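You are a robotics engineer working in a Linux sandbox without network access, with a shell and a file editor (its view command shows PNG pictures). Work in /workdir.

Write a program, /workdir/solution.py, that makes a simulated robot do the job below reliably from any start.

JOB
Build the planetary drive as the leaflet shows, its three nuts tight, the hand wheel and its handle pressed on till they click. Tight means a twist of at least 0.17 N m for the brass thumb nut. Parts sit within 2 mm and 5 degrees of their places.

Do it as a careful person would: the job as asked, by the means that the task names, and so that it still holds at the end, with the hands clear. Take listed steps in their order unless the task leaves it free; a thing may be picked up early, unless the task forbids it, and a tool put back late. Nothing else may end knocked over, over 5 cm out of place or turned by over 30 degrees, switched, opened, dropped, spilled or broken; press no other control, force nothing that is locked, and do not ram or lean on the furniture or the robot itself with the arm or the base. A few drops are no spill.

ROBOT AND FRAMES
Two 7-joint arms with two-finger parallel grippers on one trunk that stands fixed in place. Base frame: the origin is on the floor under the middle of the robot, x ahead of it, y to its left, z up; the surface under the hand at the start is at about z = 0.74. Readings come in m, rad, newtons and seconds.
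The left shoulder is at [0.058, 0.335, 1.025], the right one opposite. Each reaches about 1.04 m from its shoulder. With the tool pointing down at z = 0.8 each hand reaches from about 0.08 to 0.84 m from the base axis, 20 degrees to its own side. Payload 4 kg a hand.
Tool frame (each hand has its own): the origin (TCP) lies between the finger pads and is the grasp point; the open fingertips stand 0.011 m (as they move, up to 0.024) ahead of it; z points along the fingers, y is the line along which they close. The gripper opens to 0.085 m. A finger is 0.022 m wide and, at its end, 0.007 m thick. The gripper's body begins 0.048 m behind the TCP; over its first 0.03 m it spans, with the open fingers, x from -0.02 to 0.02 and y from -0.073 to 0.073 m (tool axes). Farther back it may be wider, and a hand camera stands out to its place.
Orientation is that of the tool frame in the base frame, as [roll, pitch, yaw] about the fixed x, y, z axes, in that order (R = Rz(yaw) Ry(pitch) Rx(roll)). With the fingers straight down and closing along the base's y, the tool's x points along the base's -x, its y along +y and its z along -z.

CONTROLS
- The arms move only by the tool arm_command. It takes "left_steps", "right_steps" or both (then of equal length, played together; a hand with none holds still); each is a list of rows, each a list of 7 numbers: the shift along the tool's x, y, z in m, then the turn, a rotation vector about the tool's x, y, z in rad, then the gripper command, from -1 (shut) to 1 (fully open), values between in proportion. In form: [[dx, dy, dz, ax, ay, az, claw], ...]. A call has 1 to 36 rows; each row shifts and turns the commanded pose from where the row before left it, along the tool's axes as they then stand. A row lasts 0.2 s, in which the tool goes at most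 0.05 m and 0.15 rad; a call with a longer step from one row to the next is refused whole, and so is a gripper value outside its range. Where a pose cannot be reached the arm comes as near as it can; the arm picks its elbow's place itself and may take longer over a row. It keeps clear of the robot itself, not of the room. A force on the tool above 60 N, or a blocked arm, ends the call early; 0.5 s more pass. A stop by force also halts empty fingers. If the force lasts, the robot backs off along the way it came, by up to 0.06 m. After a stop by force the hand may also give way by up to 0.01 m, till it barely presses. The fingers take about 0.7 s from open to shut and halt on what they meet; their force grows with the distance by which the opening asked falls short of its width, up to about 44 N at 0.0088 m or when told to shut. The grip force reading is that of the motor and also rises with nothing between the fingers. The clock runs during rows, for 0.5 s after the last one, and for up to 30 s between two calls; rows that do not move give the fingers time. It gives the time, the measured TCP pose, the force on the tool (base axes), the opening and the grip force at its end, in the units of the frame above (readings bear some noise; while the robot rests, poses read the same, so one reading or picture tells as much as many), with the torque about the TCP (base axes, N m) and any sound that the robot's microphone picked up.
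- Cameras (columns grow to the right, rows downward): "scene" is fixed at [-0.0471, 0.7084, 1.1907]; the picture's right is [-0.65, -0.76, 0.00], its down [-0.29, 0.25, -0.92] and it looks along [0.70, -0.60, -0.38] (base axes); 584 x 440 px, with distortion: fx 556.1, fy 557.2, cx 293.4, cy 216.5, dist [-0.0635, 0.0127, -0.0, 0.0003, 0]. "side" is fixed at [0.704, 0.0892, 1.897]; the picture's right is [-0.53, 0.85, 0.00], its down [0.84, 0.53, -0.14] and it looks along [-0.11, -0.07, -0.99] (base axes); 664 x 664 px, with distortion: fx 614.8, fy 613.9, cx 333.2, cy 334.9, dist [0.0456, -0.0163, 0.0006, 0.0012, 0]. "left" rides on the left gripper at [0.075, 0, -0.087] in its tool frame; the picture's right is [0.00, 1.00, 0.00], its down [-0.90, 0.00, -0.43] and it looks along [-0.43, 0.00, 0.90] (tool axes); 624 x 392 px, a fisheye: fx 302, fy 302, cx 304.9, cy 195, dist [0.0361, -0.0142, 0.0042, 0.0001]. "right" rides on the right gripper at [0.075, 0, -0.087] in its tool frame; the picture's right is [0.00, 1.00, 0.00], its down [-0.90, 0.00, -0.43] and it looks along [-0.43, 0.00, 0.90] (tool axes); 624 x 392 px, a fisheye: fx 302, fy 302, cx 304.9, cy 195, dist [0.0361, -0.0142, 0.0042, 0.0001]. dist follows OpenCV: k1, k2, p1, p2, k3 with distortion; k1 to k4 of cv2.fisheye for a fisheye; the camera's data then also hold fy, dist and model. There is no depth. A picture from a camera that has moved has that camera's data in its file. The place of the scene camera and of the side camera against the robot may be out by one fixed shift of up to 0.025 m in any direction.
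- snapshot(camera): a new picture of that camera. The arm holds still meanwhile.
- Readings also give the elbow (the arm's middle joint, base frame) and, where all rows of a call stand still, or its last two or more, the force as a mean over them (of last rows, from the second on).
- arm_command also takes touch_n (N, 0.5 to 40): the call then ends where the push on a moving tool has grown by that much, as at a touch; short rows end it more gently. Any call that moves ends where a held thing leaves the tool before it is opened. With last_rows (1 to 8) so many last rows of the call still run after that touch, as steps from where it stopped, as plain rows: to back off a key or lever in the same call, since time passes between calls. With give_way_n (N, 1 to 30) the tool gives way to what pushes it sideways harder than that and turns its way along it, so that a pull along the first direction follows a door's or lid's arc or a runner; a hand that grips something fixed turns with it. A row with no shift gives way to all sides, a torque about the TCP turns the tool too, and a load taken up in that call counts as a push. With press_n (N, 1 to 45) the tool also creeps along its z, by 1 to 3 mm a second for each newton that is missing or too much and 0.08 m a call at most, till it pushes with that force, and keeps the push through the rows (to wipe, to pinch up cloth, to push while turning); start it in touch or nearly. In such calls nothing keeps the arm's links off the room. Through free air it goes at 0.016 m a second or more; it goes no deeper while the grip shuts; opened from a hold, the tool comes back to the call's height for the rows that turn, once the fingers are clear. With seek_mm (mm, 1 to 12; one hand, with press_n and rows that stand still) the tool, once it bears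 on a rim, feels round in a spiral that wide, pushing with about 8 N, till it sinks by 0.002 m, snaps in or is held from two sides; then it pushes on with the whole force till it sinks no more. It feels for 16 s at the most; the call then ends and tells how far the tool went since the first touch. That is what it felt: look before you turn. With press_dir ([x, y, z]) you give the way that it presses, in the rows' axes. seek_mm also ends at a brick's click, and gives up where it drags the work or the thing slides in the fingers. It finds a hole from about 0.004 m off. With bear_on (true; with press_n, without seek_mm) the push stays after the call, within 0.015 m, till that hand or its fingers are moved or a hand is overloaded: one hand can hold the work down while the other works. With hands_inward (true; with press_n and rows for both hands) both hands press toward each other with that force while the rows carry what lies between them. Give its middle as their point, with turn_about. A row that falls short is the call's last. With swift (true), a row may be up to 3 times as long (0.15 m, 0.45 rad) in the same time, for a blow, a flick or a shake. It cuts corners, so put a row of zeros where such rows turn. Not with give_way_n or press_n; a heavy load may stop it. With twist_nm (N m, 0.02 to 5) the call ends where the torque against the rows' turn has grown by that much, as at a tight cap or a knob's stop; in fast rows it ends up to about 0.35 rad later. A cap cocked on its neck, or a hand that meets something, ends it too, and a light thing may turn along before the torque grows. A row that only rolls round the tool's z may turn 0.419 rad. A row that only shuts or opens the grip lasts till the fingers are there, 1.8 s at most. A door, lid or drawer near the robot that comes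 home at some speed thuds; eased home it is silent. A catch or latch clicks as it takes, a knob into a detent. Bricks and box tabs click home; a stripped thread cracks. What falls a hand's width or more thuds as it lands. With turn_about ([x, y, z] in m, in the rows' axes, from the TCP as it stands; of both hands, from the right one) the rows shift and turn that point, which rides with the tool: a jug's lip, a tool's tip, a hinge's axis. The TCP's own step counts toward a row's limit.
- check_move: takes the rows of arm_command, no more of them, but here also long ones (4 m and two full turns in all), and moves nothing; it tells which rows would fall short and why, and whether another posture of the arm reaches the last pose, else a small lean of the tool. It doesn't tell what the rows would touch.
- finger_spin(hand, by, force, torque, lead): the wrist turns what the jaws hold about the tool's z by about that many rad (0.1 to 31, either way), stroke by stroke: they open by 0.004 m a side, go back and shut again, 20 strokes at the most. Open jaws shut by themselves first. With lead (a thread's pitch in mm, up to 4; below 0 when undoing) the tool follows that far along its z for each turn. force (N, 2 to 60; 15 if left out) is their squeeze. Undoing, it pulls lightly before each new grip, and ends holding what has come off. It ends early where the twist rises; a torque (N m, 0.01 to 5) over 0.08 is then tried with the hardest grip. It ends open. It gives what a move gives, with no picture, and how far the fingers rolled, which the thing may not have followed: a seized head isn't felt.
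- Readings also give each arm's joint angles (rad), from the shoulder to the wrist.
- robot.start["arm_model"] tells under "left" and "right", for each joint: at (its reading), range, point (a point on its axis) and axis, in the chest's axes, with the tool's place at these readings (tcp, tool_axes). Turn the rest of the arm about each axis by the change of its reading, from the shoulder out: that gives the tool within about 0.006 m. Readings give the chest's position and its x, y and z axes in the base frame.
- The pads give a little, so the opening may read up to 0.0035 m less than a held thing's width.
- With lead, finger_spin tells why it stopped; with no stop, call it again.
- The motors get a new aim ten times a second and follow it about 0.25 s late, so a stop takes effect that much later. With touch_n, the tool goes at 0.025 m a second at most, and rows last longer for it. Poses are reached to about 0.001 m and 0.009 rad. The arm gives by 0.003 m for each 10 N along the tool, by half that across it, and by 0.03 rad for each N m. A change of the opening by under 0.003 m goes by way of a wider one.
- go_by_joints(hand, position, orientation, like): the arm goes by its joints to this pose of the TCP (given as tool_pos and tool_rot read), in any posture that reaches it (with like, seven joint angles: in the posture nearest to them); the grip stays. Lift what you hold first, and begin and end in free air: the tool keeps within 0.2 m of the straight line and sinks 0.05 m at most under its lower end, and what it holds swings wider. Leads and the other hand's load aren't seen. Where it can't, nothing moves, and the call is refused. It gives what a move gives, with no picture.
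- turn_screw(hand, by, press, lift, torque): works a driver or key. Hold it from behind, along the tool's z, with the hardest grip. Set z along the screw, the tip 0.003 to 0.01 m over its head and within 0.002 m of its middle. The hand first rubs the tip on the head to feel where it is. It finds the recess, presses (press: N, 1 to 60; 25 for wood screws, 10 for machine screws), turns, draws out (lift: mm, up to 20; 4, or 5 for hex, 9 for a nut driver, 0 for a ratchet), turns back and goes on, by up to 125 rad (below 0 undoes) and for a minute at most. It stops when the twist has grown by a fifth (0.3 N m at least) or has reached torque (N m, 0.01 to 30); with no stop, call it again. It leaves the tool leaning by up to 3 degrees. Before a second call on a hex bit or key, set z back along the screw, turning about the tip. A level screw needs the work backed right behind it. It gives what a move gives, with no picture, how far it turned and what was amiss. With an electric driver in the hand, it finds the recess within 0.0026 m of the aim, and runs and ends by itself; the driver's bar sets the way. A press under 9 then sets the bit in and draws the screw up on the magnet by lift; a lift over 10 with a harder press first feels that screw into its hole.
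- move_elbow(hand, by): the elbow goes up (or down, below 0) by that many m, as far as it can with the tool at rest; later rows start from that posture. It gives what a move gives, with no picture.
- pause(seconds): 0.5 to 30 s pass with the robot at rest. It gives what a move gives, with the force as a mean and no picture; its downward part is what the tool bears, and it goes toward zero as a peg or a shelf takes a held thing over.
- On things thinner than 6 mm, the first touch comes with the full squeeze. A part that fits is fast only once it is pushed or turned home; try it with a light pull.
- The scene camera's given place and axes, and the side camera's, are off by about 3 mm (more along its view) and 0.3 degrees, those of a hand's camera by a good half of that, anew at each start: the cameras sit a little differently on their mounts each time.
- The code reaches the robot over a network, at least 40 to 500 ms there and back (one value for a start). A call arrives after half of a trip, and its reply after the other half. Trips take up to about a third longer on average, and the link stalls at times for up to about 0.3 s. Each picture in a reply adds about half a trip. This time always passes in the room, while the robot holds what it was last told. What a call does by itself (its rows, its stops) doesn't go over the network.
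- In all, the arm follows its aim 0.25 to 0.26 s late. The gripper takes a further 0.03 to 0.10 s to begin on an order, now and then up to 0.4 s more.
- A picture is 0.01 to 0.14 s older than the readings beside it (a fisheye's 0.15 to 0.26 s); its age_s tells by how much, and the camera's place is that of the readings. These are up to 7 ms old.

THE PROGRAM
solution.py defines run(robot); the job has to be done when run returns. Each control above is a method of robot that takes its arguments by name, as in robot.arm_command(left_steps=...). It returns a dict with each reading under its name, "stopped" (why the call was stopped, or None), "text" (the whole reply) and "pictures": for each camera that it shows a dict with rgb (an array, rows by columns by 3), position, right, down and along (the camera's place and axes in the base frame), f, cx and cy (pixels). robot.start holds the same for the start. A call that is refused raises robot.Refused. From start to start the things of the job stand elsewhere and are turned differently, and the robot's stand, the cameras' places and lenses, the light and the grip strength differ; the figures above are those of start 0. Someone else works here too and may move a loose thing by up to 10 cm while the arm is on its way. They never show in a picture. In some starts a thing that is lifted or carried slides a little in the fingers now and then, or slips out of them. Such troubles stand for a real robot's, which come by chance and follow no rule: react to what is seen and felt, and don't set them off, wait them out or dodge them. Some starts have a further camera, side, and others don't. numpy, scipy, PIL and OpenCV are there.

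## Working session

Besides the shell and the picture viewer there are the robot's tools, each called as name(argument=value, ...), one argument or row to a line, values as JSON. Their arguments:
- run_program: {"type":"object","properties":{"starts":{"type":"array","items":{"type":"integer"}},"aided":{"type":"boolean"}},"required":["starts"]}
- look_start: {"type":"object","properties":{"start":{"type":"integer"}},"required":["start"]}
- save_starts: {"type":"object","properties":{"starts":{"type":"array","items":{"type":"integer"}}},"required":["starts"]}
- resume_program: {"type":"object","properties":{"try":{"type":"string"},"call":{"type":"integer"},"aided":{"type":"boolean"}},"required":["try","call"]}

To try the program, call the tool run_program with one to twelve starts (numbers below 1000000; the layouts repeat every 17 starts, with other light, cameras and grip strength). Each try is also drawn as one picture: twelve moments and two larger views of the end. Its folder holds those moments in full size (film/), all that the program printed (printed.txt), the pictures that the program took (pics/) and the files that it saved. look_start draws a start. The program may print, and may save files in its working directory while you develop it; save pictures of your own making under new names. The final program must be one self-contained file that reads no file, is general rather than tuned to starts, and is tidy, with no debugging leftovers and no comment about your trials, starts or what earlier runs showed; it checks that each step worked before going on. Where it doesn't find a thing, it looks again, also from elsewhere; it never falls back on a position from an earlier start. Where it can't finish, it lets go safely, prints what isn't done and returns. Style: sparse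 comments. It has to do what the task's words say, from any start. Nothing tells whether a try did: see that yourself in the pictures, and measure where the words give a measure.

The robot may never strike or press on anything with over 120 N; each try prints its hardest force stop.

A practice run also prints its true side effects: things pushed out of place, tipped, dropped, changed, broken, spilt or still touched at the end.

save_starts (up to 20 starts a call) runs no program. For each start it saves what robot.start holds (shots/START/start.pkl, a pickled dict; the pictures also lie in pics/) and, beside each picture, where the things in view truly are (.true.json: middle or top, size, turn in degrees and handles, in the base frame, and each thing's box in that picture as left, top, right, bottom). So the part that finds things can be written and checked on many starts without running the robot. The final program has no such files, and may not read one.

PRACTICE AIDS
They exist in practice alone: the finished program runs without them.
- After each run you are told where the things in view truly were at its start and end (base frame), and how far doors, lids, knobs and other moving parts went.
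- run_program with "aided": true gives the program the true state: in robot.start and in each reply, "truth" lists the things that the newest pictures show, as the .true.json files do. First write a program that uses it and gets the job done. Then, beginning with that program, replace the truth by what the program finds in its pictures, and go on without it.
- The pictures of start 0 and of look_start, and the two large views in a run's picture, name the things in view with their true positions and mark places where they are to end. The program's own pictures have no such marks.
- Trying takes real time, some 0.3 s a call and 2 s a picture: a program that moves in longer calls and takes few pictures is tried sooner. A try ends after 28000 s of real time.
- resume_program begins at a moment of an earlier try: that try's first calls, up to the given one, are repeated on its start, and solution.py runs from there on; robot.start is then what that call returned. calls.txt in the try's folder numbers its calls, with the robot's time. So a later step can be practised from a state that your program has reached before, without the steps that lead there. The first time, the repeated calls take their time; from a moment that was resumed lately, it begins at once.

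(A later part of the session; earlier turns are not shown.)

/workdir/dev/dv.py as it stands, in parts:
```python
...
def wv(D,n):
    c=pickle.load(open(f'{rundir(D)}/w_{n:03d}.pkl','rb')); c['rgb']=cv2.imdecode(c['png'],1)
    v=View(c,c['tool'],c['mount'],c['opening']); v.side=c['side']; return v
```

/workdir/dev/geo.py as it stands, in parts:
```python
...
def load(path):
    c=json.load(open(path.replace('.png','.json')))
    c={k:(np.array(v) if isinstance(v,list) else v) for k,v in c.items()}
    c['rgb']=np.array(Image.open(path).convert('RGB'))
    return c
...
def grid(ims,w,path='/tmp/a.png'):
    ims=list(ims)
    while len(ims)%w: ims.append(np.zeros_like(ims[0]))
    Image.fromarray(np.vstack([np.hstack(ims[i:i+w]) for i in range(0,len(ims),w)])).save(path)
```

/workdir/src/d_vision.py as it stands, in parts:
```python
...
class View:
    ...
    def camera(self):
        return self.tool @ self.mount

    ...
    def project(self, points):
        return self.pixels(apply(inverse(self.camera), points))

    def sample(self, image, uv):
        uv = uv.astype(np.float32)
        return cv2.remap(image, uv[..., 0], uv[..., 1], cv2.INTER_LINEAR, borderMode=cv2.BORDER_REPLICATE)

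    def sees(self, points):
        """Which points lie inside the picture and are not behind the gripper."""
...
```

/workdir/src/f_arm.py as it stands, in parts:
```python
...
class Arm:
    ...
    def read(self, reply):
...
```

```bash
cd /workdir && ls && wc -l src/* dev/*.py
```

```text
dev
pics
runs
shots
solution.py
src
start0
   76 src/a_core.py
   96 src/b_shapes.py
   39 src/c_parts.py
  174 src/d_vision.py
   99 src/f_arm.py
   48 dev/dimfit.py
   27 dev/dv.py
   45 dev/fitdims.py
   53 dev/geo.py
   11 dev/leaf.py
   42 dev/lib0.py
   11 dev/z_dev.py
  721 total
```

```bash
cd /workdir && cat src/a_core.py src/b_shapes.py src/c_parts.py
```

```text
"""Builds the planetary drive shown on the leaflet. Lengths are in mm, angles in rad."""
import cv2
import numpy as np
from scipy.spatial.transform import Rotation

UP = np.array([0.0, 0.0, 1.0])
DOWN = np.diag([-1.0, 1.0, -1.0])
THIRD = 2 * np.pi / 3
TOOTH = 2 * np.pi / 12


def rot(vector):
    return Rotation.from_rotvec(vector).as_matrix()


def rot_z(angle):
    return rot([0.0, 0.0, angle])


def rotvec(matrix):
    return Rotation.from_matrix(matrix).as_rotvec()


def frame(position, axes=None):
    T = np.eye(4)
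    T[:3, 3] = position
    if axes is not None:
        T[:3, :3] = axes
    return T


def upright(x, y, z, yaw=0.0):
    return frame([x, y, z], rot_z(yaw))


def shifted(T, by):
    return frame(T[:3, 3] + by, T[:3, :3])


def nudged(T, d):
    return frame(T[:3, 3] + d[:3], rot(d[3:6]) @ T[:3, :3])


def inverse(T):
    return frame(-T[:3, :3].T @ T[:3, 3], T[:3, :3].T)


def apply(T, points):
    return np.asarray(points, float) @ T[:3, :3].T + T[:3, 3]


def yaw_of(T):
    return np.arctan2(T[1, 0] - T[0, 1], T[0, 0] + T[1, 1])


def tilt_of(T):
    return np.arccos(np.clip(T[2, 2], -1, 1))


def wrap(angle, period=2 * np.pi):
    return (angle + period / 2) % period - period / 2


def polar(radius, angle):
    return np.array([radius * np.cos(angle), radius * np.sin(angle), 0.0 * angle]).T


def apart(a, b):
    return float(np.hypot(a[0] - b[0], a[1] - b[1]))


def fingertip(opening):
    """How far the fingertips stand ahead of the TCP."""
    return float(np.interp(opening, [0, 9, 20, 30, 40, 60, 85], [23.8, 24.2, 24.2, 23.6, 22.5, 18.8, 11.0]))


# ---------------------------------------------------------------- shapes of the parts

def circle(radius, at=(0.0, 0.0)):
    return polar(radius, np.linspace(0, 2 * np.pi, 48, endpoint=False))[:, :2] + np.asarray(at)[:2]


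def toothed(count, flank):
    """Outline with a tooth on the x axis; flank lists (radius, half width) from the tooth's foot to its middle."""
    half = [(r, np.arcsin(w / r)) for r, w in flank]
    tooth = [(r, -a) for r, a in half] + half[::-1]
    return np.array([polar(r, a + 2 * np.pi * k / count)[:2] for k in range(count) for r, a in tooth])


def bar(start, end, half_width, angle):
    corners = np.array([[start, -half_width], [end, -half_width], [end, half_width], [start, half_width]])
    return corners @ rot_z(angle)[:2, :2].T


def resample(outline, spacing):
    closed = np.vstack([outline, outline[:1]])
    run = np.r_[0, np.cumsum(np.linalg.norm(np.diff(closed, axis=0), axis=1))]
    at = np.linspace(0, run[-1], max(12, int(run[-1] / spacing)), endpoint=False) + 0.3

    def along(s):
        return np.stack([np.interp(s % run[-1], run, closed[:, i]) for i in (0, 1)], 1)

    tangent = along(at + 0.2) - along(at - 0.2)
    return along(at), tangent / np.linalg.norm(tangent, axis=1)[:, None]


class Shape:
    """A part as upright prisms (outline, bottom, top), less the prisms in `holes`."""
    CELL = 0.25

    def __init__(self, solids, holes=(), lines=(), spacing=1.0):
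        self.radius = max(np.linalg.norm(o, axis=1).max() for o, _, _ in solids)
        self.levels = np.unique([z for _, a, b in [*solids, *holes] for z in (a, b)]).astype(float)
        self.height = max(b for _, _, b in solids)
        self.half = int(self.radius / self.CELL) + 3
        self.layers = np.zeros((len(self.levels) + 1, 2 * self.half + 1, 2 * self.half + 1), np.uint8)
        for value, prisms in ((1, solids), (0, holes)):
            for outline, bottom, top in prisms:
                corners = np.round((outline / self.CELL + self.half) * 16).astype(np.int32)
                for i in range(*np.searchsorted(self.levels, [bottom, top]) + 1):
                    cv2.fillPoly(self.layers[i], [corners], value, shift=4)
        self.walls, rims = [], []
        for sign, prisms in ((1, solids), (-1, holes)):
            for outline, bottom, top in prisms:
                xy, tangent = resample(outline, spacing)
                tangent = np.c_[tangent, np.zeros(len(xy))]
                out = sign * np.cross(tangent, UP)
                if sign > 0:
                    self.walls.append((outline, bottom, top))
                for z in (bottom, top):
                    p = np.c_[xy, np.full(len(xy), z)]
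                    sides = [a * out + b * UP for a in (-0.4, 0.4) for b in (-0.3, 0.3)]
                    filled = np.array([self.holds(p + s) for s in sides])
                    free = sum(s * ~f[:, None] for s, f in zip(sides, filled))
                    rims.append(np.c_[p, tangent, free][filled.sum(0) == 1])
        for outline, z in lines:
            xy, tangent = resample(outline, spacing)
            n = len(xy)
            rims.append(np.c_[xy, np.full(n, z), tangent, np.zeros((n, 3)), np.full(n, 0.3)])
        self.rims = np.vstack(rims)

    def holds(self, p):
        ij = np.clip(np.rint(p[..., :2] / self.CELL).astype(int) + self.half, 0, 2 * self.half)
        return self.layers[np.searchsorted(self.levels, p[..., 2]), ij[..., 1], ij[..., 0]] > 0

    def hides(self, points, eye):
        rays = eye - points
        rays /= np.linalg.norm(rays, axis=1)[:, None]
        reach = min(np.hypot(2 * self.radius, self.height), np.linalg.norm(eye - points.mean(0)))
        steps = np.r_[np.arange(0.5, 12, 0.7), np.arange(12, reach, 2.0)]
        return self.holds(points[:, None] + rays[:, None] * steps[:, None]).any(1)

    def edges(self, eye):
        """Edge points seen from `eye` (in the part's frame) and their directions."""
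        found = [self.rims]
        for outline, bottom, top in self.walls:
            side = np.roll(outline, -1, 0) - outline
            to_eye = eye[:2] - outline
            front = side[:, 1] * to_eye[:, 0] - side[:, 0] * to_eye[:, 1] > 0
            before = np.roll(side, 1, 0)
            convex = before[:, 0] * side[:, 1] - before[:, 1] * side[:, 0] > 0
            z = np.arange(bottom + 1.2, top - 1.0, 1.2)
            for i in np.flatnonzero((front != np.roll(front, 1)) & convex):
                out = np.array([-to_eye[i, 1], to_eye[i, 0], 0.0]) / np.linalg.norm(to_eye[i])
                out *= 0.45 * np.sign(out[:2] @ (before[i] + side[i])[::-1].dot(np.diag([1, -1])))
                found.append(np.c_[np.tile(outline[i], (len(z), 1)), z, np.tile(np.r_[UP, out], (len(z), 1))])
        found = np.vstack(found)
        lifted = found[:, :3] + found[:, 6:]
        seen = ~self.holds(lifted) & ~self.hides(lifted, eye)
        return found[seen, :3], found[seen, 3:6]


STUD_CIRCLE, PIN_CIRCLE, WHEEL_PIN = 62.0, 30.0, 17.4
SPOKES = (0.0, THIRD, 2 * THIRD)
GEAR = toothed(12, [(12.0, 1.9), (14.0, 1.7), (15.6, 0.9), (17.0, 0.3)])


def carrier(plate):
    solids = [(circle(13), plate - 4.8, plate), (circle(4.7), plate, plate + 13.5)]
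    for a in SPOKES:
        at = polar(PIN_CIRCLE, a)
        solids += [(bar(0, PIN_CIRCLE, 8, a), plate - 4.8, plate), (circle(8, at), plate - 4.8, plate),
                   (circle(3.9, at), plate, plate + 16.5)]
    return solids


def make_shapes():
    studs = [polar(STUD_CIRCLE, a) for a in SPOKES]
    ring_gaps = toothed(36, [(43.3, 3.25), (47.7, 2.9)]) @ rot_z(np.pi / 36)[:2, :2].T
    return {
        'base': Shape([(circle(73.9), 0, 7.8), (circle(7), 7.8, 9), (circle(4.5), 9, 16.3)]
                      + [(circle(8.85, s), 7.8, 30.4) for s in studs] + [(circle(2.8, s), 30.4, 94) for s in studs],
                      lines=[(circle(4, -s), 7.8) for s in studs], spacing=1.5),
        'bearing': Shape([(circle(12.9), 0, 7.8)], [(circle(5.2), 0, 7.8)], [(circle(10.9), 7.8), (circle(6.9), 7.8)]),
        'pulley carrier': Shape([(circle(19.7), 0, 14)] + carrier(18.8)),
        'ring': Shape([(circle(55), 0, 10)] + [(circle(8.9, s), 0, 24.6) for s in studs],
                      [(ring_gaps, 0, 10)] + [(circle(3.35, s), 0, 24.6) for s in studs], spacing=1.3),
        'planet': Shape([(GEAR, 0.4, 10), (circle(7.75), 10, 18)], [(circle(4.25), 0.4, 18)]),
        'sun carrier': Shape([(GEAR, 0.4, 10), (circle(10), 10, 20.2)] + carrier(25)),
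        'sun': Shape([(GEAR, 0.4, 10), (circle(9.8), 10, 24.3), (circle(4.8), 24.3, 41.2), (circle(3.9), 41.2, 49.6)]),
        'bridge': Shape([(circle(18.75), 0, 6.9)] + [(bar(0, STUD_CIRCLE, 6.85, a), 0, 6.9) for a in SPOKES]
                        + [(bar(20.4, 43.3, 4.7, a), 6.9, 12.7) for a in SPOKES]
                        + [(circle(9.85, s), 0, 6.9) for s in studs],
                        [(circle(13.7), 2.5, 6.9), (circle(6.7), 0, 2.5)] + [(circle(3.7, s), 0, 6.9) for s in studs],
                        spacing=1.3),
        'nut': Shape([(circle(8), 0, 5), (circle(11.5), 5, 14.7)], [(circle(3.55), 0, 14.7)]),
        'wheel': Shape([(circle(26.5), 0, 11.7), (circle(3.8, (WHEEL_PIN, 0)), 11.7, 26.5)], [(circle(4.05), 0, 11.7)]),
        'handle': Shape([(circle(7.9), 0, 18), (circle(9.3), 18, 23.8)]),
    }
```

```bash
cd /workdir && cat src/d_vision.py src/f_arm.py dev/z_dev.py dev/dv.py; cat /tmp/main.py
```

```text
# ---------------------------------------------------------------- pictures

class View:
    """One hand-camera picture. `tool` is the TCP's frame, `mount` the camera's frame in it."""

    def __init__(self, picture, tool, mount, opening):
        self.rgb = np.ascontiguousarray(picture['rgb'])
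        self.focal = np.array([picture['f'], picture.get('fy', picture['f'])], float)
        self.centre = np.array([picture['cx'], picture['cy']], float)
        self.dist = np.array(picture['dist'], float)
        self.tool, self.mount, self.opening = tool, mount, opening
        self.size = np.array(self.rgb.shape[1::-1])
        self.smooth = cv2.GaussianBlur(self.rgb.astype(np.float32), (0, 0), 0.6)
        self.field = None

    @property
    def camera(self):
        return self.tool @ self.mount

    def pixels(self, q):
        r = np.hypot(q[..., 0], q[..., 1]) + 1e-9
        angle = np.arctan2(r, q[..., 2])
        k, a2 = self.dist, angle * angle
        scale = angle * (1 + a2 * (k[0] + a2 * (k[1] + a2 * (k[2] + a2 * k[3])))) / r
        return q[..., :2] * scale[..., None] * self.focal + self.centre

    def project(self, points):
        return self.pixels(apply(inverse(self.camera), points))

    def sample(self, image, uv):
        uv = uv.astype(np.float32)
        return cv2.remap(image, uv[..., 0], uv[..., 1], cv2.INTER_LINEAR, borderMode=cv2.BORDER_REPLICATE)

    def sees(self, points):
        """Which points lie inside the picture and are not behind the gripper."""
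        uv = self.project(points)
        seen = ((uv > 3) & (uv < self.size - 4)).all(-1)
        seen &= np.linalg.norm((uv - self.centre) / self.focal, axis=-1) < 1.04
        eye = self.mount[:3, 3]
        ray = apply(inverse(self.tool), points) - eye
        ray[np.abs(ray) < 1e-6] = 1e-6
        w, tip = self.opening / 2, fingertip(self.opening)
        boxes = [((-12, w - 0.5, tip - 39), (12, w + 8.5, tip + 0.7)),
                 ((-9, w, tip - 50), (9, w + 17, tip - 4)),
                 ((-21, w - 1, -80), (21, w + 50, tip - 35)),
                 ((-21, 0.6 * w, -80), (21, w + 50, tip - 46)),
                 ((-22, 0, -80), (22, 75, -36))]
        for low, high in boxes:
            for mirror in (np.array([1, 1, 1]), np.array([1, -1, 1])):
                a, b = (low * mirror - eye) / ray, (high * mirror - eye) / ray
                enter, leave = np.minimum(a, b).max(-1), np.maximum(a, b).min(-1)
                seen &= (enter > leave) | (enter > 1)
        return seen


def visible_edges(shape, T, view, others=()):
    """Edge points of `shape` at T that the view shows, past the (shape, pose) pairs in `others`."""
    eye = view.camera[:3, 3]
    points, directions = shape.edges(apply(inverse(T), eye))
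    world = apply(T, points)
    keep = view.sees(world) & (np.linalg.norm(
        view.project(apply(T, points + directions)) - view.project(world), axis=1)
        > 0.3 * view.focal[0] / np.linalg.norm(world - eye, axis=1))
    for other, pose in others:
        if keep.any():
            back = inverse(pose)
            keep[keep] = ~other.hides(apply(back, world[keep] + 0.3 * UP), apply(back, eye))
    return points[keep], directions[keep]


def image_normals(view, to_camera, points, directions):
    uv = view.pixels(apply(to_camera, points))
    along = view.pixels(apply(to_camera, points + 0.1 * directions)) - uv
    along /= np.linalg.norm(along, axis=1)[:, None] + 1e-12
    return uv, along[:, ::-1] * [1, -1]


def nearest_edges(view, uv, normal, reach):
    """For each point, the offset along its normal to the likeliest edge, and a weight for it."""
    steps = np.arange(-np.ceil(reach) - 1.5, np.ceil(reach) + 1.6, 0.5)
    profile = view.sample(view.smooth, uv[:, None] + normal[:, None] * steps[:, None])
    slope = np.linalg.norm(profile[:, 2:] - profile[:, :-2], axis=2)
    before, here, after = slope[:, :-2], slope[:, 1:-1], slope[:, 2:]
    at = steps[2:-2]
    peak = (here >= before) & (here > after)
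    best = np.argmax(peak * np.sqrt(here) * np.exp(-0.5 * (at / (0.6 * reach)) ** 2), axis=1)
    pick = np.arange(len(uv)), best
    offset = at[best] + 0.25 * (before[pick] - after[pick]) / np.minimum(before[pick] - 2 * here[pick] + after[pick], -1e-3)
    strength = here[pick] ** 2
    return offset, peak[pick] * strength / (strength + 8.0 ** 2)


def align(shape, views, place, spread, reaches=(4, 2.5, 1.5), others=()):
    """Edge fit. place(x, view) gives the part's pose and the camera's; spread is how free each of x is."""
    spread = np.asarray(spread, float)
    x, free = np.zeros(len(spread)), np.flatnonzero(spread)
    score, count = 0.0, 0

    def to_camera(x, view):
        part, camera = place(x, view)
        return inverse(camera) @ part

    for reach in reaches:
        edges = [(v, *visible_edges(shape, v.camera @ to_camera(x, v), v, others)) for v in views]
        edges = [e for e in edges if len(e[1]) > 5]
        if not edges:
            return x, 0.0, 0
        for _ in range(3):
            J, error, weight = [], [], []
            for view, points, directions in edges:
                uv, normal = image_normals(view, to_camera(x, view), points, directions)
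                offset, trust = nearest_edges(view, uv, normal, reach)
                columns = []
                for i in free:
                    step = np.zeros(len(x))
                    step[i] = 1e-3 * spread[i]
                    columns.append(((view.pixels(apply(to_camera(x + step, view), points)) - uv) * normal).sum(1) * 1e3)
                J.append(np.array(columns).T)
                error.append(offset)
                weight.append(trust)
            J, error, weight = np.vstack(J), np.concatenate(error), np.concatenate(weight)
            step, prior = np.zeros(len(free)), x[free] / spread[free]
            for _ in range(4):
                w = weight / (1 + ((error - J @ step) / (0.35 * reach)) ** 2)
                step = np.linalg.solve((J.T * w) @ J + np.eye(len(free)), (J.T * w) @ error - prior)
            x[free] += step * spread[free]
        score, count = float(np.mean(weight * np.exp(-((error - J @ step) / 0.8) ** 2))), len(error)
    return x, score, count


def fit_pose(shape, views, T, spread, reaches=(4, 2.5, 1.5), others=()):
    """Refines T; spread is per shift along and turn about the base axes. Gives the pose and a score, 0 to 1."""
    x, score, _ = align(shape, views, lambda x, view: (nudged(T, x), view.camera), spread, reaches, others)
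    return nudged(T, x), score


def edge_field(view):
    """Per pixel, the doubled angle of the edge's normal as a vector of length 0 (flat) to 1."""
    if view.field is None:
        gx, gy = (cv2.Sobel(view.smooth, cv2.CV_32F, *d) / 8 for d in ((1, 0), (0, 1)))
        xx, yy, xy = (gx * gx).sum(2), (gy * gy).sum(2), (gx * gy).sum(2)
        total = xx + yy
        floor = 25 + 0.5 * cv2.GaussianBlur(total, (0, 0), 2.0)
        view.field = cv2.GaussianBlur(np.dstack([xx - yy, 2 * xy]) / (total + floor)[..., None], (0, 0), 0.7)
    return view.field


def search(shape, views, T, radius, turns=(0.0,), others=(), axes=np.eye(3)[:2]):
    """Tries T at each of `turns` about its own axis, shifted along two axes. Gives the best pose and its support."""
    step = 1.4 * min(np.linalg.norm(v.camera[:3, 3] - T[:3, 3]) / v.focal[0] for v in views)
    line = np.arange(-np.ceil(radius / step), np.ceil(radius / step) + 1) * step
    shifts = np.stack(np.meshgrid(line, line), -1).reshape(-1, 2)
    shifts = shifts[np.linalg.norm(shifts, axis=1) <= radius + step / 2]
    best = (T, -1.0)
    for turn in turns:
        pose = T @ upright(0, 0, 0, turn)
        total, count = np.zeros(len(shifts)), 0
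        for view in views:
            points, directions = visible_edges(shape, pose, view, others)
            every = len(points) // 300 + 1
            points, directions = points[::every], directions[::every]
            if len(points) < 5:
                continue
            uv, normal = image_normals(view, inverse(view.camera) @ pose, points, directions)
            moves = np.array([view.project(apply(pose, points) + a) - uv for a in axes])
            field = view.sample(edge_field(view), uv + np.tensordot(shifts, moves, 1))
            total += field[..., 0] @ (normal[:, 0] ** 2 - normal[:, 1] ** 2) + field[..., 1] @ (2 * normal.prod(1))
            count += len(points)
        i = np.argmax(total)
        if count and total[i] / count > best[1]:
            best = shifted(pose, shifts[i] @ axes), total[i] / count
    return best


# ---------------------------------------------------------------- arms

REACH, WRIST = 729.0, 309.5
YAW_TOP = 0.45
MOUNT = frame([75.2, 0.0, -87.4], np.array([[0.0, -0.903, -0.43], [1.0, 0.0, 0.0], [0.0, -0.43, 0.903]]) @ np.diag(
    [1.0, 1 / np.hypot(0.903, 0.43), 1 / np.hypot(0.903, 0.43)]))


def tool_frame(position, yaw=0.0, pitch=0.0):
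    """Fingers down, turned by yaw; a positive pitch swings them away from the camera's side."""
    return frame(position, rot_z(yaw) @ rot([0.0, -pitch, 0.0]) @ DOWN)


def yaw_and_lean(T):
    """The yaw is unwrapped to the range that the wrist can turn through."""
    axis = np.cross(-UP, T[:3, 2])
    lean = axis * np.arccos(np.clip(-T[2, 2], -1, 1)) / (np.linalg.norm(axis) + 1e-12)
    yaw = yaw_of(rot(-lean) @ T[:3, :3] @ DOWN)
    return YAW_TOP - (YAW_TOP - yaw) % (2 * np.pi), lean


def between(A, B, shares):
    (yaw_a, lean_a), (yaw_b, lean_b) = yaw_and_lean(A), yaw_and_lean(B)
    return [frame(A[:3, 3] + s * (B[:3, 3] - A[:3, 3]),
                  rot(lean_a + s * (lean_b - lean_a)) @ rot_z(yaw_a + s * (yaw_b - yaw_a)) @ DOWN) for s in shares]


class Arm:
    def __init__(self, robot, side):
        self.robot, self.side = robot, side
        self.sign = 1 if side == 'left' else -1
        self.shoulder = np.array([57.6, 334.8 * self.sign, 1024.8])
        self.mount = MOUNT
        self.read(robot.start)
        self.aim, self.asked = self.tool, 85.0 if self.opening > 80 else self.opening

    def read(self, reply):
        self.reply = reply
        self.tool = frame(1000 * np.array(reply[self.side + '_tool_pos']),
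                          Rotation.from_euler('xyz', reply[self.side + '_tool_rot']).as_matrix())
        self.opening = 1000 * reply[self.side + '_grip_width']
        self.force = np.array(reply[self.side + '_force'])
        self.torque = np.array(reply[self.side + '_ft_torque'])
        return reply

    def stretch(self, T):
        return np.linalg.norm(T[:3, 3] - WRIST * T[:3, 2] - self.shoulder)

    def leaned(self, T):
        """T, leaning toward the shoulder as far as it takes to be in reach."""
        axis = np.cross(T[:3, 2], T[:3, 3] - self.shoulder)
        step = rot(0.004 * axis / np.linalg.norm(axis))
        for _ in range(250):
            if self.stretch(T) <= REACH:
                break
            T = frame(T[:3, 3], step @ T[:3, :3])
        return T

    def row(self, step=np.eye(4)):
        return [*map(float, step[:3, 3] / 1000), *map(float, rotvec(step[:3, :3])), self.asked / 42.5 - 1]

    def rows(self, path, speed=220.0):
        rows, at = [], self.aim
        for goal in path:
            (yaw_a, lean_a), (yaw_b, lean_b) = yaw_and_lean(at), yaw_and_lean(goal)
            turn = np.hypot(yaw_b - yaw_a, np.linalg.norm(lean_b - lean_a))
            count = int(np.ceil(max(np.linalg.norm(goal[:3, 3] - at[:3, 3]) / (0.2 * speed), turn / 0.13, 0.5)))
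            for T in between(at, goal, np.arange(1, count + 1) / count):
                rows.append(self.row(inverse(at) @ T))
                at = T
        return rows

    def send(self, rows, **options):
        """Plays the rows and keeps track of the commanded pose. False where the call was stopped."""
        for first in range(0, len(rows), 36):
            batch = rows[first:first + 36]
            self.read(self.robot.arm_command(**{self.side + '_steps': batch}, **options))
            for r in batch:
                self.aim = self.aim @ frame(1000 * np.array(r[:3]), rot(r[3:6]))
            if self.reply['stopped'] or 'press_n' in options:
                self.aim = self.tool
            if self.reply['stopped']:
                return False
        return True

    def move(self, *path, speed=220.0, opening=None, rest=0, **options):
        if opening is not None:
            self.asked = opening
        return self.send(self.rows(path, speed) + [self.row()] * rest, **options)

    def grip(self, opening):
        self.asked = opening
        self.send([self.row()] * 2)

    def look(self):
        picture = self.robot.snapshot(camera=self.side)['pictures'][self.side]
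        return View(picture, self.tool, self.mount, self.opening)


import pickle as _pk
_LOG=open('log.txt','w')
def log(*a): print(*a,file=_LOG,flush=True)
_N=[0]
_look=Arm.look
def _look2(self):
    v=_look(self); _N[0]+=1; v.n=_N[0]
    _pk.dump(dict(png=cv2.imencode('.png',v.rgb)[1],f=v.focal[0],fy=v.focal[1],cx=v.centre[0],cy=v.centre[1],dist=v.dist,tool=v.tool,mount=v.mount,opening=v.opening,side=self.side),open(f'w_{_N[0]:03d}.pkl','wb'))
    log(f'   [look {_N[0]} {self.side}]')
    return v
Arm.look=_look2
import sys,glob,pickle; sys.path.insert(0,'/workdir/dev')
for f in sorted(glob.glob('/workdir/src/[a-e]_*.py')): exec(open(f).read())
from PIL import Image
from geo import grid
def _mount():
    a=np.array([-np.sin(0.4446),0,np.cos(0.4446)]); r=np.array([0,1.,0])
    return frame([75.2,0,-87.4],np.array([r,np.cross(a,r),a]).T)
MOUNT0=_mount()
def camT(c): return frame(np.array(c['position'])*1000,Rotation.from_matrix(np.array([c['right'],c['down'],c['along']]).T).as_matrix())
def pk(D,t): return pickle.load(open(glob.glob(f'/workdir/runs/{D}*/v_{t}.pkl')[0],'rb'))
def oldview(D,t,mount=None,src='cam'):
    c=pk(D,t)
    tool=camT(c)@inverse(MOUNT0) if src=='cam' else frame(c['p']*1000,c['R'])
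    return View(c,tool,MOUNT0 if mount is None else mount,c.get('w',0.085)*1000)
def overlay(shape,T,v,size=420,others=(),margin=1.15):
    p,d=visible_edges(shape,T,v,others)
    uv=v.project(apply(T,p)) if len(p) else v.project(T[None,:3,3])
    lo,hi=uv.min(0),uv.max(0); c=(lo+hi)/2; h=max((hi-lo).max()/2*margin+3,20); s=size/(2*h)
    M=np.array([[s,0,size/2-s*c[0]],[0,s,size/2-s*c[1]]])
    im=cv2.warpAffine(v.rgb,M,(size,size),flags=cv2.INTER_CUBIC)
    im=((im/255.)**0.8*255).astype(np.uint8)
    for q in uv*s+M[:,2]: cv2.circle(im,(int(q[0]*16),int(q[1]*16)),14,(255,0,255),-1,cv2.LINE_AA,4)
    return im
def rundir(D): return sorted(glob.glob(f'/workdir/runs/{D}*'))[0]
def wv(D,n):
    c=pickle.load(open(f'{rundir(D)}/w_{n:03d}.pkl','rb')); c['rgb']=cv2.imdecode(c['png'],1)
    v=View(c,c['tool'],c['mount'],c['opening']); v.side=c['side']; return v
def run(robot):
    arms=[Arm(robot,s) for s in('left','right')]
    for a in arms:
        a.look()
    for a in arms:
        y=300 if a.sign>0 else -220
        for x,pitch in ((390,0),(560,0.1),(700,0.4)):
            T=a.leaned(tool_frame([x,y,960+40*pitch],0,pitch)); a.move(T,rest=1); a.look(); log(np.round(a.tool[:3,3]-T[:3,3],1),a.reply[a.side+'_joint angles'])
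        if a.sign<0: a.move(tool_frame([480,40,960],0,0.1),rest=1); a.look()
        a.move(tool_frame([330,430*a.sign,1000],-0.5))
```

```bash
cd /workdir && cat dev/geo.py; ls runs; ls runs/006_start17; cat runs/006_start17/log.txt; python -c "
import json;d=json.load(open('shots/0/pics/000_side.true.json'));print(json.dumps(d)[:1500])"; ls shots/0/pics
```

```text
import numpy as np, cv2, json
from PIL import Image
def load(path):
    c=json.load(open(path.replace('.png','.json')))
    c={k:(np.array(v) if isinstance(v,list) else v) for k,v in c.items()}
    c['rgb']=np.array(Image.open(path).convert('RGB'))
    return c
def Rc(c): return np.array([c['right'],c['down'],c['along']])
def K(c): return np.array([[c['f'],0,c['cx']],[0,c.get('fy',c['f']),c['cy']],[0,0,1.]])
def rays(c,uv):
    uv=np.array(uv,float).reshape(-1,1,2)
    if c['model']=='fisheye': n=cv2.fisheye.undistortPoints(uv,K(c),np.array(c['dist'],float))
    else: n=cv2.undistortPoints(uv,K(c),np.array(c['dist'],float))
    n=n.reshape(-1,2); d=np.c_[n,np.ones(len(n))]@Rc(c)
    return d/np.linalg.norm(d,axis=1)[:,None]
def onz(c,uv,z):
    d=rays(c,uv); return c['position']+d*((z-c['position'][2])/d[:,2])[:,None]
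def proj(c,P):
    P=np.array(P,float); sh=P.shape[:-1]
    q=(P.reshape(-1,3)-c['position'])@Rc(c).T
    if c['model']=='fisheye':
        r=np.hypot(q[:,0],q[:,1])+1e-12; t=np.arctan2(r,q[:,2]); k=c['dist']; t2=t*t
        s=t*(1+t2*(k[0]+t2*(k[1]+t2*(k[2]+t2*k[3]))))/r
        uv=np.c_[c['f']*s*q[:,0]+c['cx'],c['fy']*s*q[:,1]+c['cy']]
    else:
        uv=cv2.projectPoints(q,np.zeros(3),np.zeros(3),K(c),np.array(c['dist'],float))[0].reshape(-1,2)
    return uv.reshape(sh+(2,))
def tri(obs):
    A=np.zeros((3,3));b=np.zeros(3)
    for c,uv in obs:
        d=rays(c,[uv])[0];M=np.eye(3)-np.outer(d,d);A+=M;b+=M@c['position']
    return np.linalg.solve(A,b)
def ortho(c,ctr,z,half,res):
    n=int(2*half/res); g=(np.arange(n)-(n-1)/2)*res
    X,Y=np.meshgrid(ctr[0]-g,ctr[1]-g,indexing='ij')
    uv=proj(c,np.stack([X,Y,np.full_like(X,z)],-1)).astype(np.float32)
    return cv2.remap(c['rgb'],uv[...,0],uv[...,1],cv2.INTER_CUBIC)
def virt(c,P,half,n=400,up=(0,0,1)):
    P=np.array(P,float); a=P-c['position']; a/=np.linalg.norm(a)
    up=np.array(up,float)
    if abs(a@up)>0.97: up=np.array([1.,0,0])
    r=np.cross(a,up); r/=np.linalg.norm(r); d=np.cross(a,r)
    g=(np.arange(n)-(n-1)/2)*2*half/n
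    V,U=np.meshgrid(g,g,indexing='ij')
    uv=proj(c,P+U[...,None]*r+V[...,None]*d).astype(np.float32)
    return cv2.remap(c['rgb'],uv[...,0],uv[...,1],cv2.INTER_LANCZOS4)
import pickle,glob
def pk(D,t):
    return pickle.load(open(glob.glob(f'/workdir/runs/{D}*/v_{t}.pkl')[0],'rb'))
def grid(ims,w,path='/tmp/a.png'):
    ims=list(ims)
    while len(ims)%w: ims.append(np.zeros_like(ims[0]))
    Image.fromarray(np.vstack([np.hstack(ims[i:i+w]) for i in range(0,len(ims),w)])).save(path)
002_start0
003_start0
004_start0
005_start0
006_start17
006_start18
006_start20
006_start23
006_start24
006_start25
006_start27
006_start31
calls.txt
film
film.png
log.txt
pics
printed.txt
solution.py
w_001.pkl
w_002.pkl
w_003.pkl
w_004.pkl
w_005.pkl
w_006.pkl
w_007.pkl
w_008.pkl
w_009.pkl
   [look 1 left]
   [look 2 right]
   [look 3 left]
[-3.5  1.2  1.4] [-0.62, 0.239, -0.841, 1.97, 0.211, 1.018, 2.822]
   [look 4 left]
[0.9 1.6 0.1] [-0.391, 0.565, -0.726, 1.52, 0.431, 1.117, 2.728]
   [look 5 left]
[-0.9 -0.5  0.1] [-0.305, 0.665, -0.654, 1.361, 0.592, 0.887, 2.679]
   [look 6 right]
[ 0.8  0.6 -1.3] [-0.436, 0.344, -0.972, 1.916, 0.326, 1.049, 2.468]
   [look 7 right]
[ 3.  -0.9  0.2] [-0.258, 0.628, -0.826, 1.468, 0.534, 1.178, 2.499]
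   [look 8 right]
[ 1.3 -1.3 -0.8] [-0.18, 0.717, -0.731, 1.306, 0.724, 0.967, 2.477]
   [look 9 right]
{"time_s": 0.0, "things": [{"name": "ball bearing", "centre": [0.509, -0.032, 0.744], "size": [0.026, 0.026, 0.008], "yaw": 148.0, "tilt": 0, "foot_top_z": [0.74, 0.748], "box": [325, 286, 340, 301]}, {"name": "ball bearing", "centre": [0.714, -0.407, 0.744], "size": [0.026, 0.026, 0.008], "yaw": -123.0, "tilt": 0, "foot_top_z": [0.74, 0.748], "box": [99, 272, 114, 286]}, {"name": "pulley carrier", "centre": [0.524, 0.461, 0.758], "size": [0.068, 0.061, 0.036], "yaw": 170.0, "tilt": 0, "foot_top_z": [0.74, 0.776], "box": [536, 418, 576, 455]}, {"name": "sun carrier", "centre": [0.763, -0.18, 0.761], "size": [0.068, 0.061, 0.042], "yaw": 162.0, "tilt": 0, "foot_top_z": [0.74, 0.782], "box": [167, 341, 202, 378]}, {"name": "ring gear", "centre": [0.53, 0.215, 0.752], "size": [0.125, 0.125, 0.025], "yaw": -14.0, "tilt": 0, "foot_top_z": [0.74, 0.765], "box": [398, 331, 466, 398]}, {"name": "planet gear", "centre": [0.553, -0.172, 0.749], "size": [0.034, 0.034, 0.018], "yaw": 59.0, "tilt": 0, "foot_top_z": [0.74, 0.758], "box": [248, 265, 267, 283]}, {"name": "planet gear", "centre": [0.497, 0.077, 0.749], "size": [0.034, 0.034, 0.018], "yaw": 150.0, "tilt": 0, "foot_top_z": [0.74, 0.758], "box": [376, 309, 394, 327]}, {"name": "planet gear", "centre": [0.507, -0.287, 0.749], "size": [0.034, 0.034, 0.018], "yaw": 26.0, "tilt": 0, "foot_top_z": [0.74, 0.758], "box": [211, 213, 229, 232]}, {"name": "ring gear", "centre": [0.726, 0.253, 0.752], "size": [0.125, 0.125, 0.025], "yaw": 
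000_left.json
000_left.png
000_left.true.json
000_right.json
000_right.png
000_right.true.json
000_scene.json
000_scene.png
000_scene.true.json
000_side.json
000_side.png
000_side.true.json
```

```bash
cd /workdir && cat > /tmp/t.py <<'E'
exec(open('/workdir/dev/dv.py').read())
vs=[wv('006_start17',n) for n in range(1,10)]
im=np.vstack([np.hstack([v.rgb for v in vs[i:i+3]]) for i in (0,3,6)])
Image.fromarray(im).save('/tmp/a.png')
E
python /tmp/t.py
```

```text
(no output)
```

View /tmp/a.png

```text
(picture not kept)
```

```bash
cd /workdir && cat > /tmp/t.py <<'E'
exec(open('/workdir/dev/dv.py').read())
ims=[]
for s in (17,18,20,23,24,25,27,31):
    vs=[wv(f'006_start{s}',n) for n in range(1,10)]
    X,Y=np.meshgrid(np.arange(1050,230,-2.),np.arange(620,-620,-2.),indexing='ij')
    P=np.stack([X,Y,np.full_like(X,750)],-1)
    best=np.zeros(X.shape); out=np.zeros(X.shape+(3,),np.uint8)
    for v in vs:
        e=v.camera[:3,3]; d=np.linalg.norm(P-e,axis=-1)
        w=v.sees(P)*((e[2]-750)/d)**2/d
        im=v.sample(v.rgb,v.project(P))
        out[w>best]=im[w>best]; best=np.maximum(best,w)
    ims.append(out)
grid(ims,3)
E
time python /tmp/t.py
```

```text
real	0m17.309s
user	0m16.928s
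sys	0m0.551s
```

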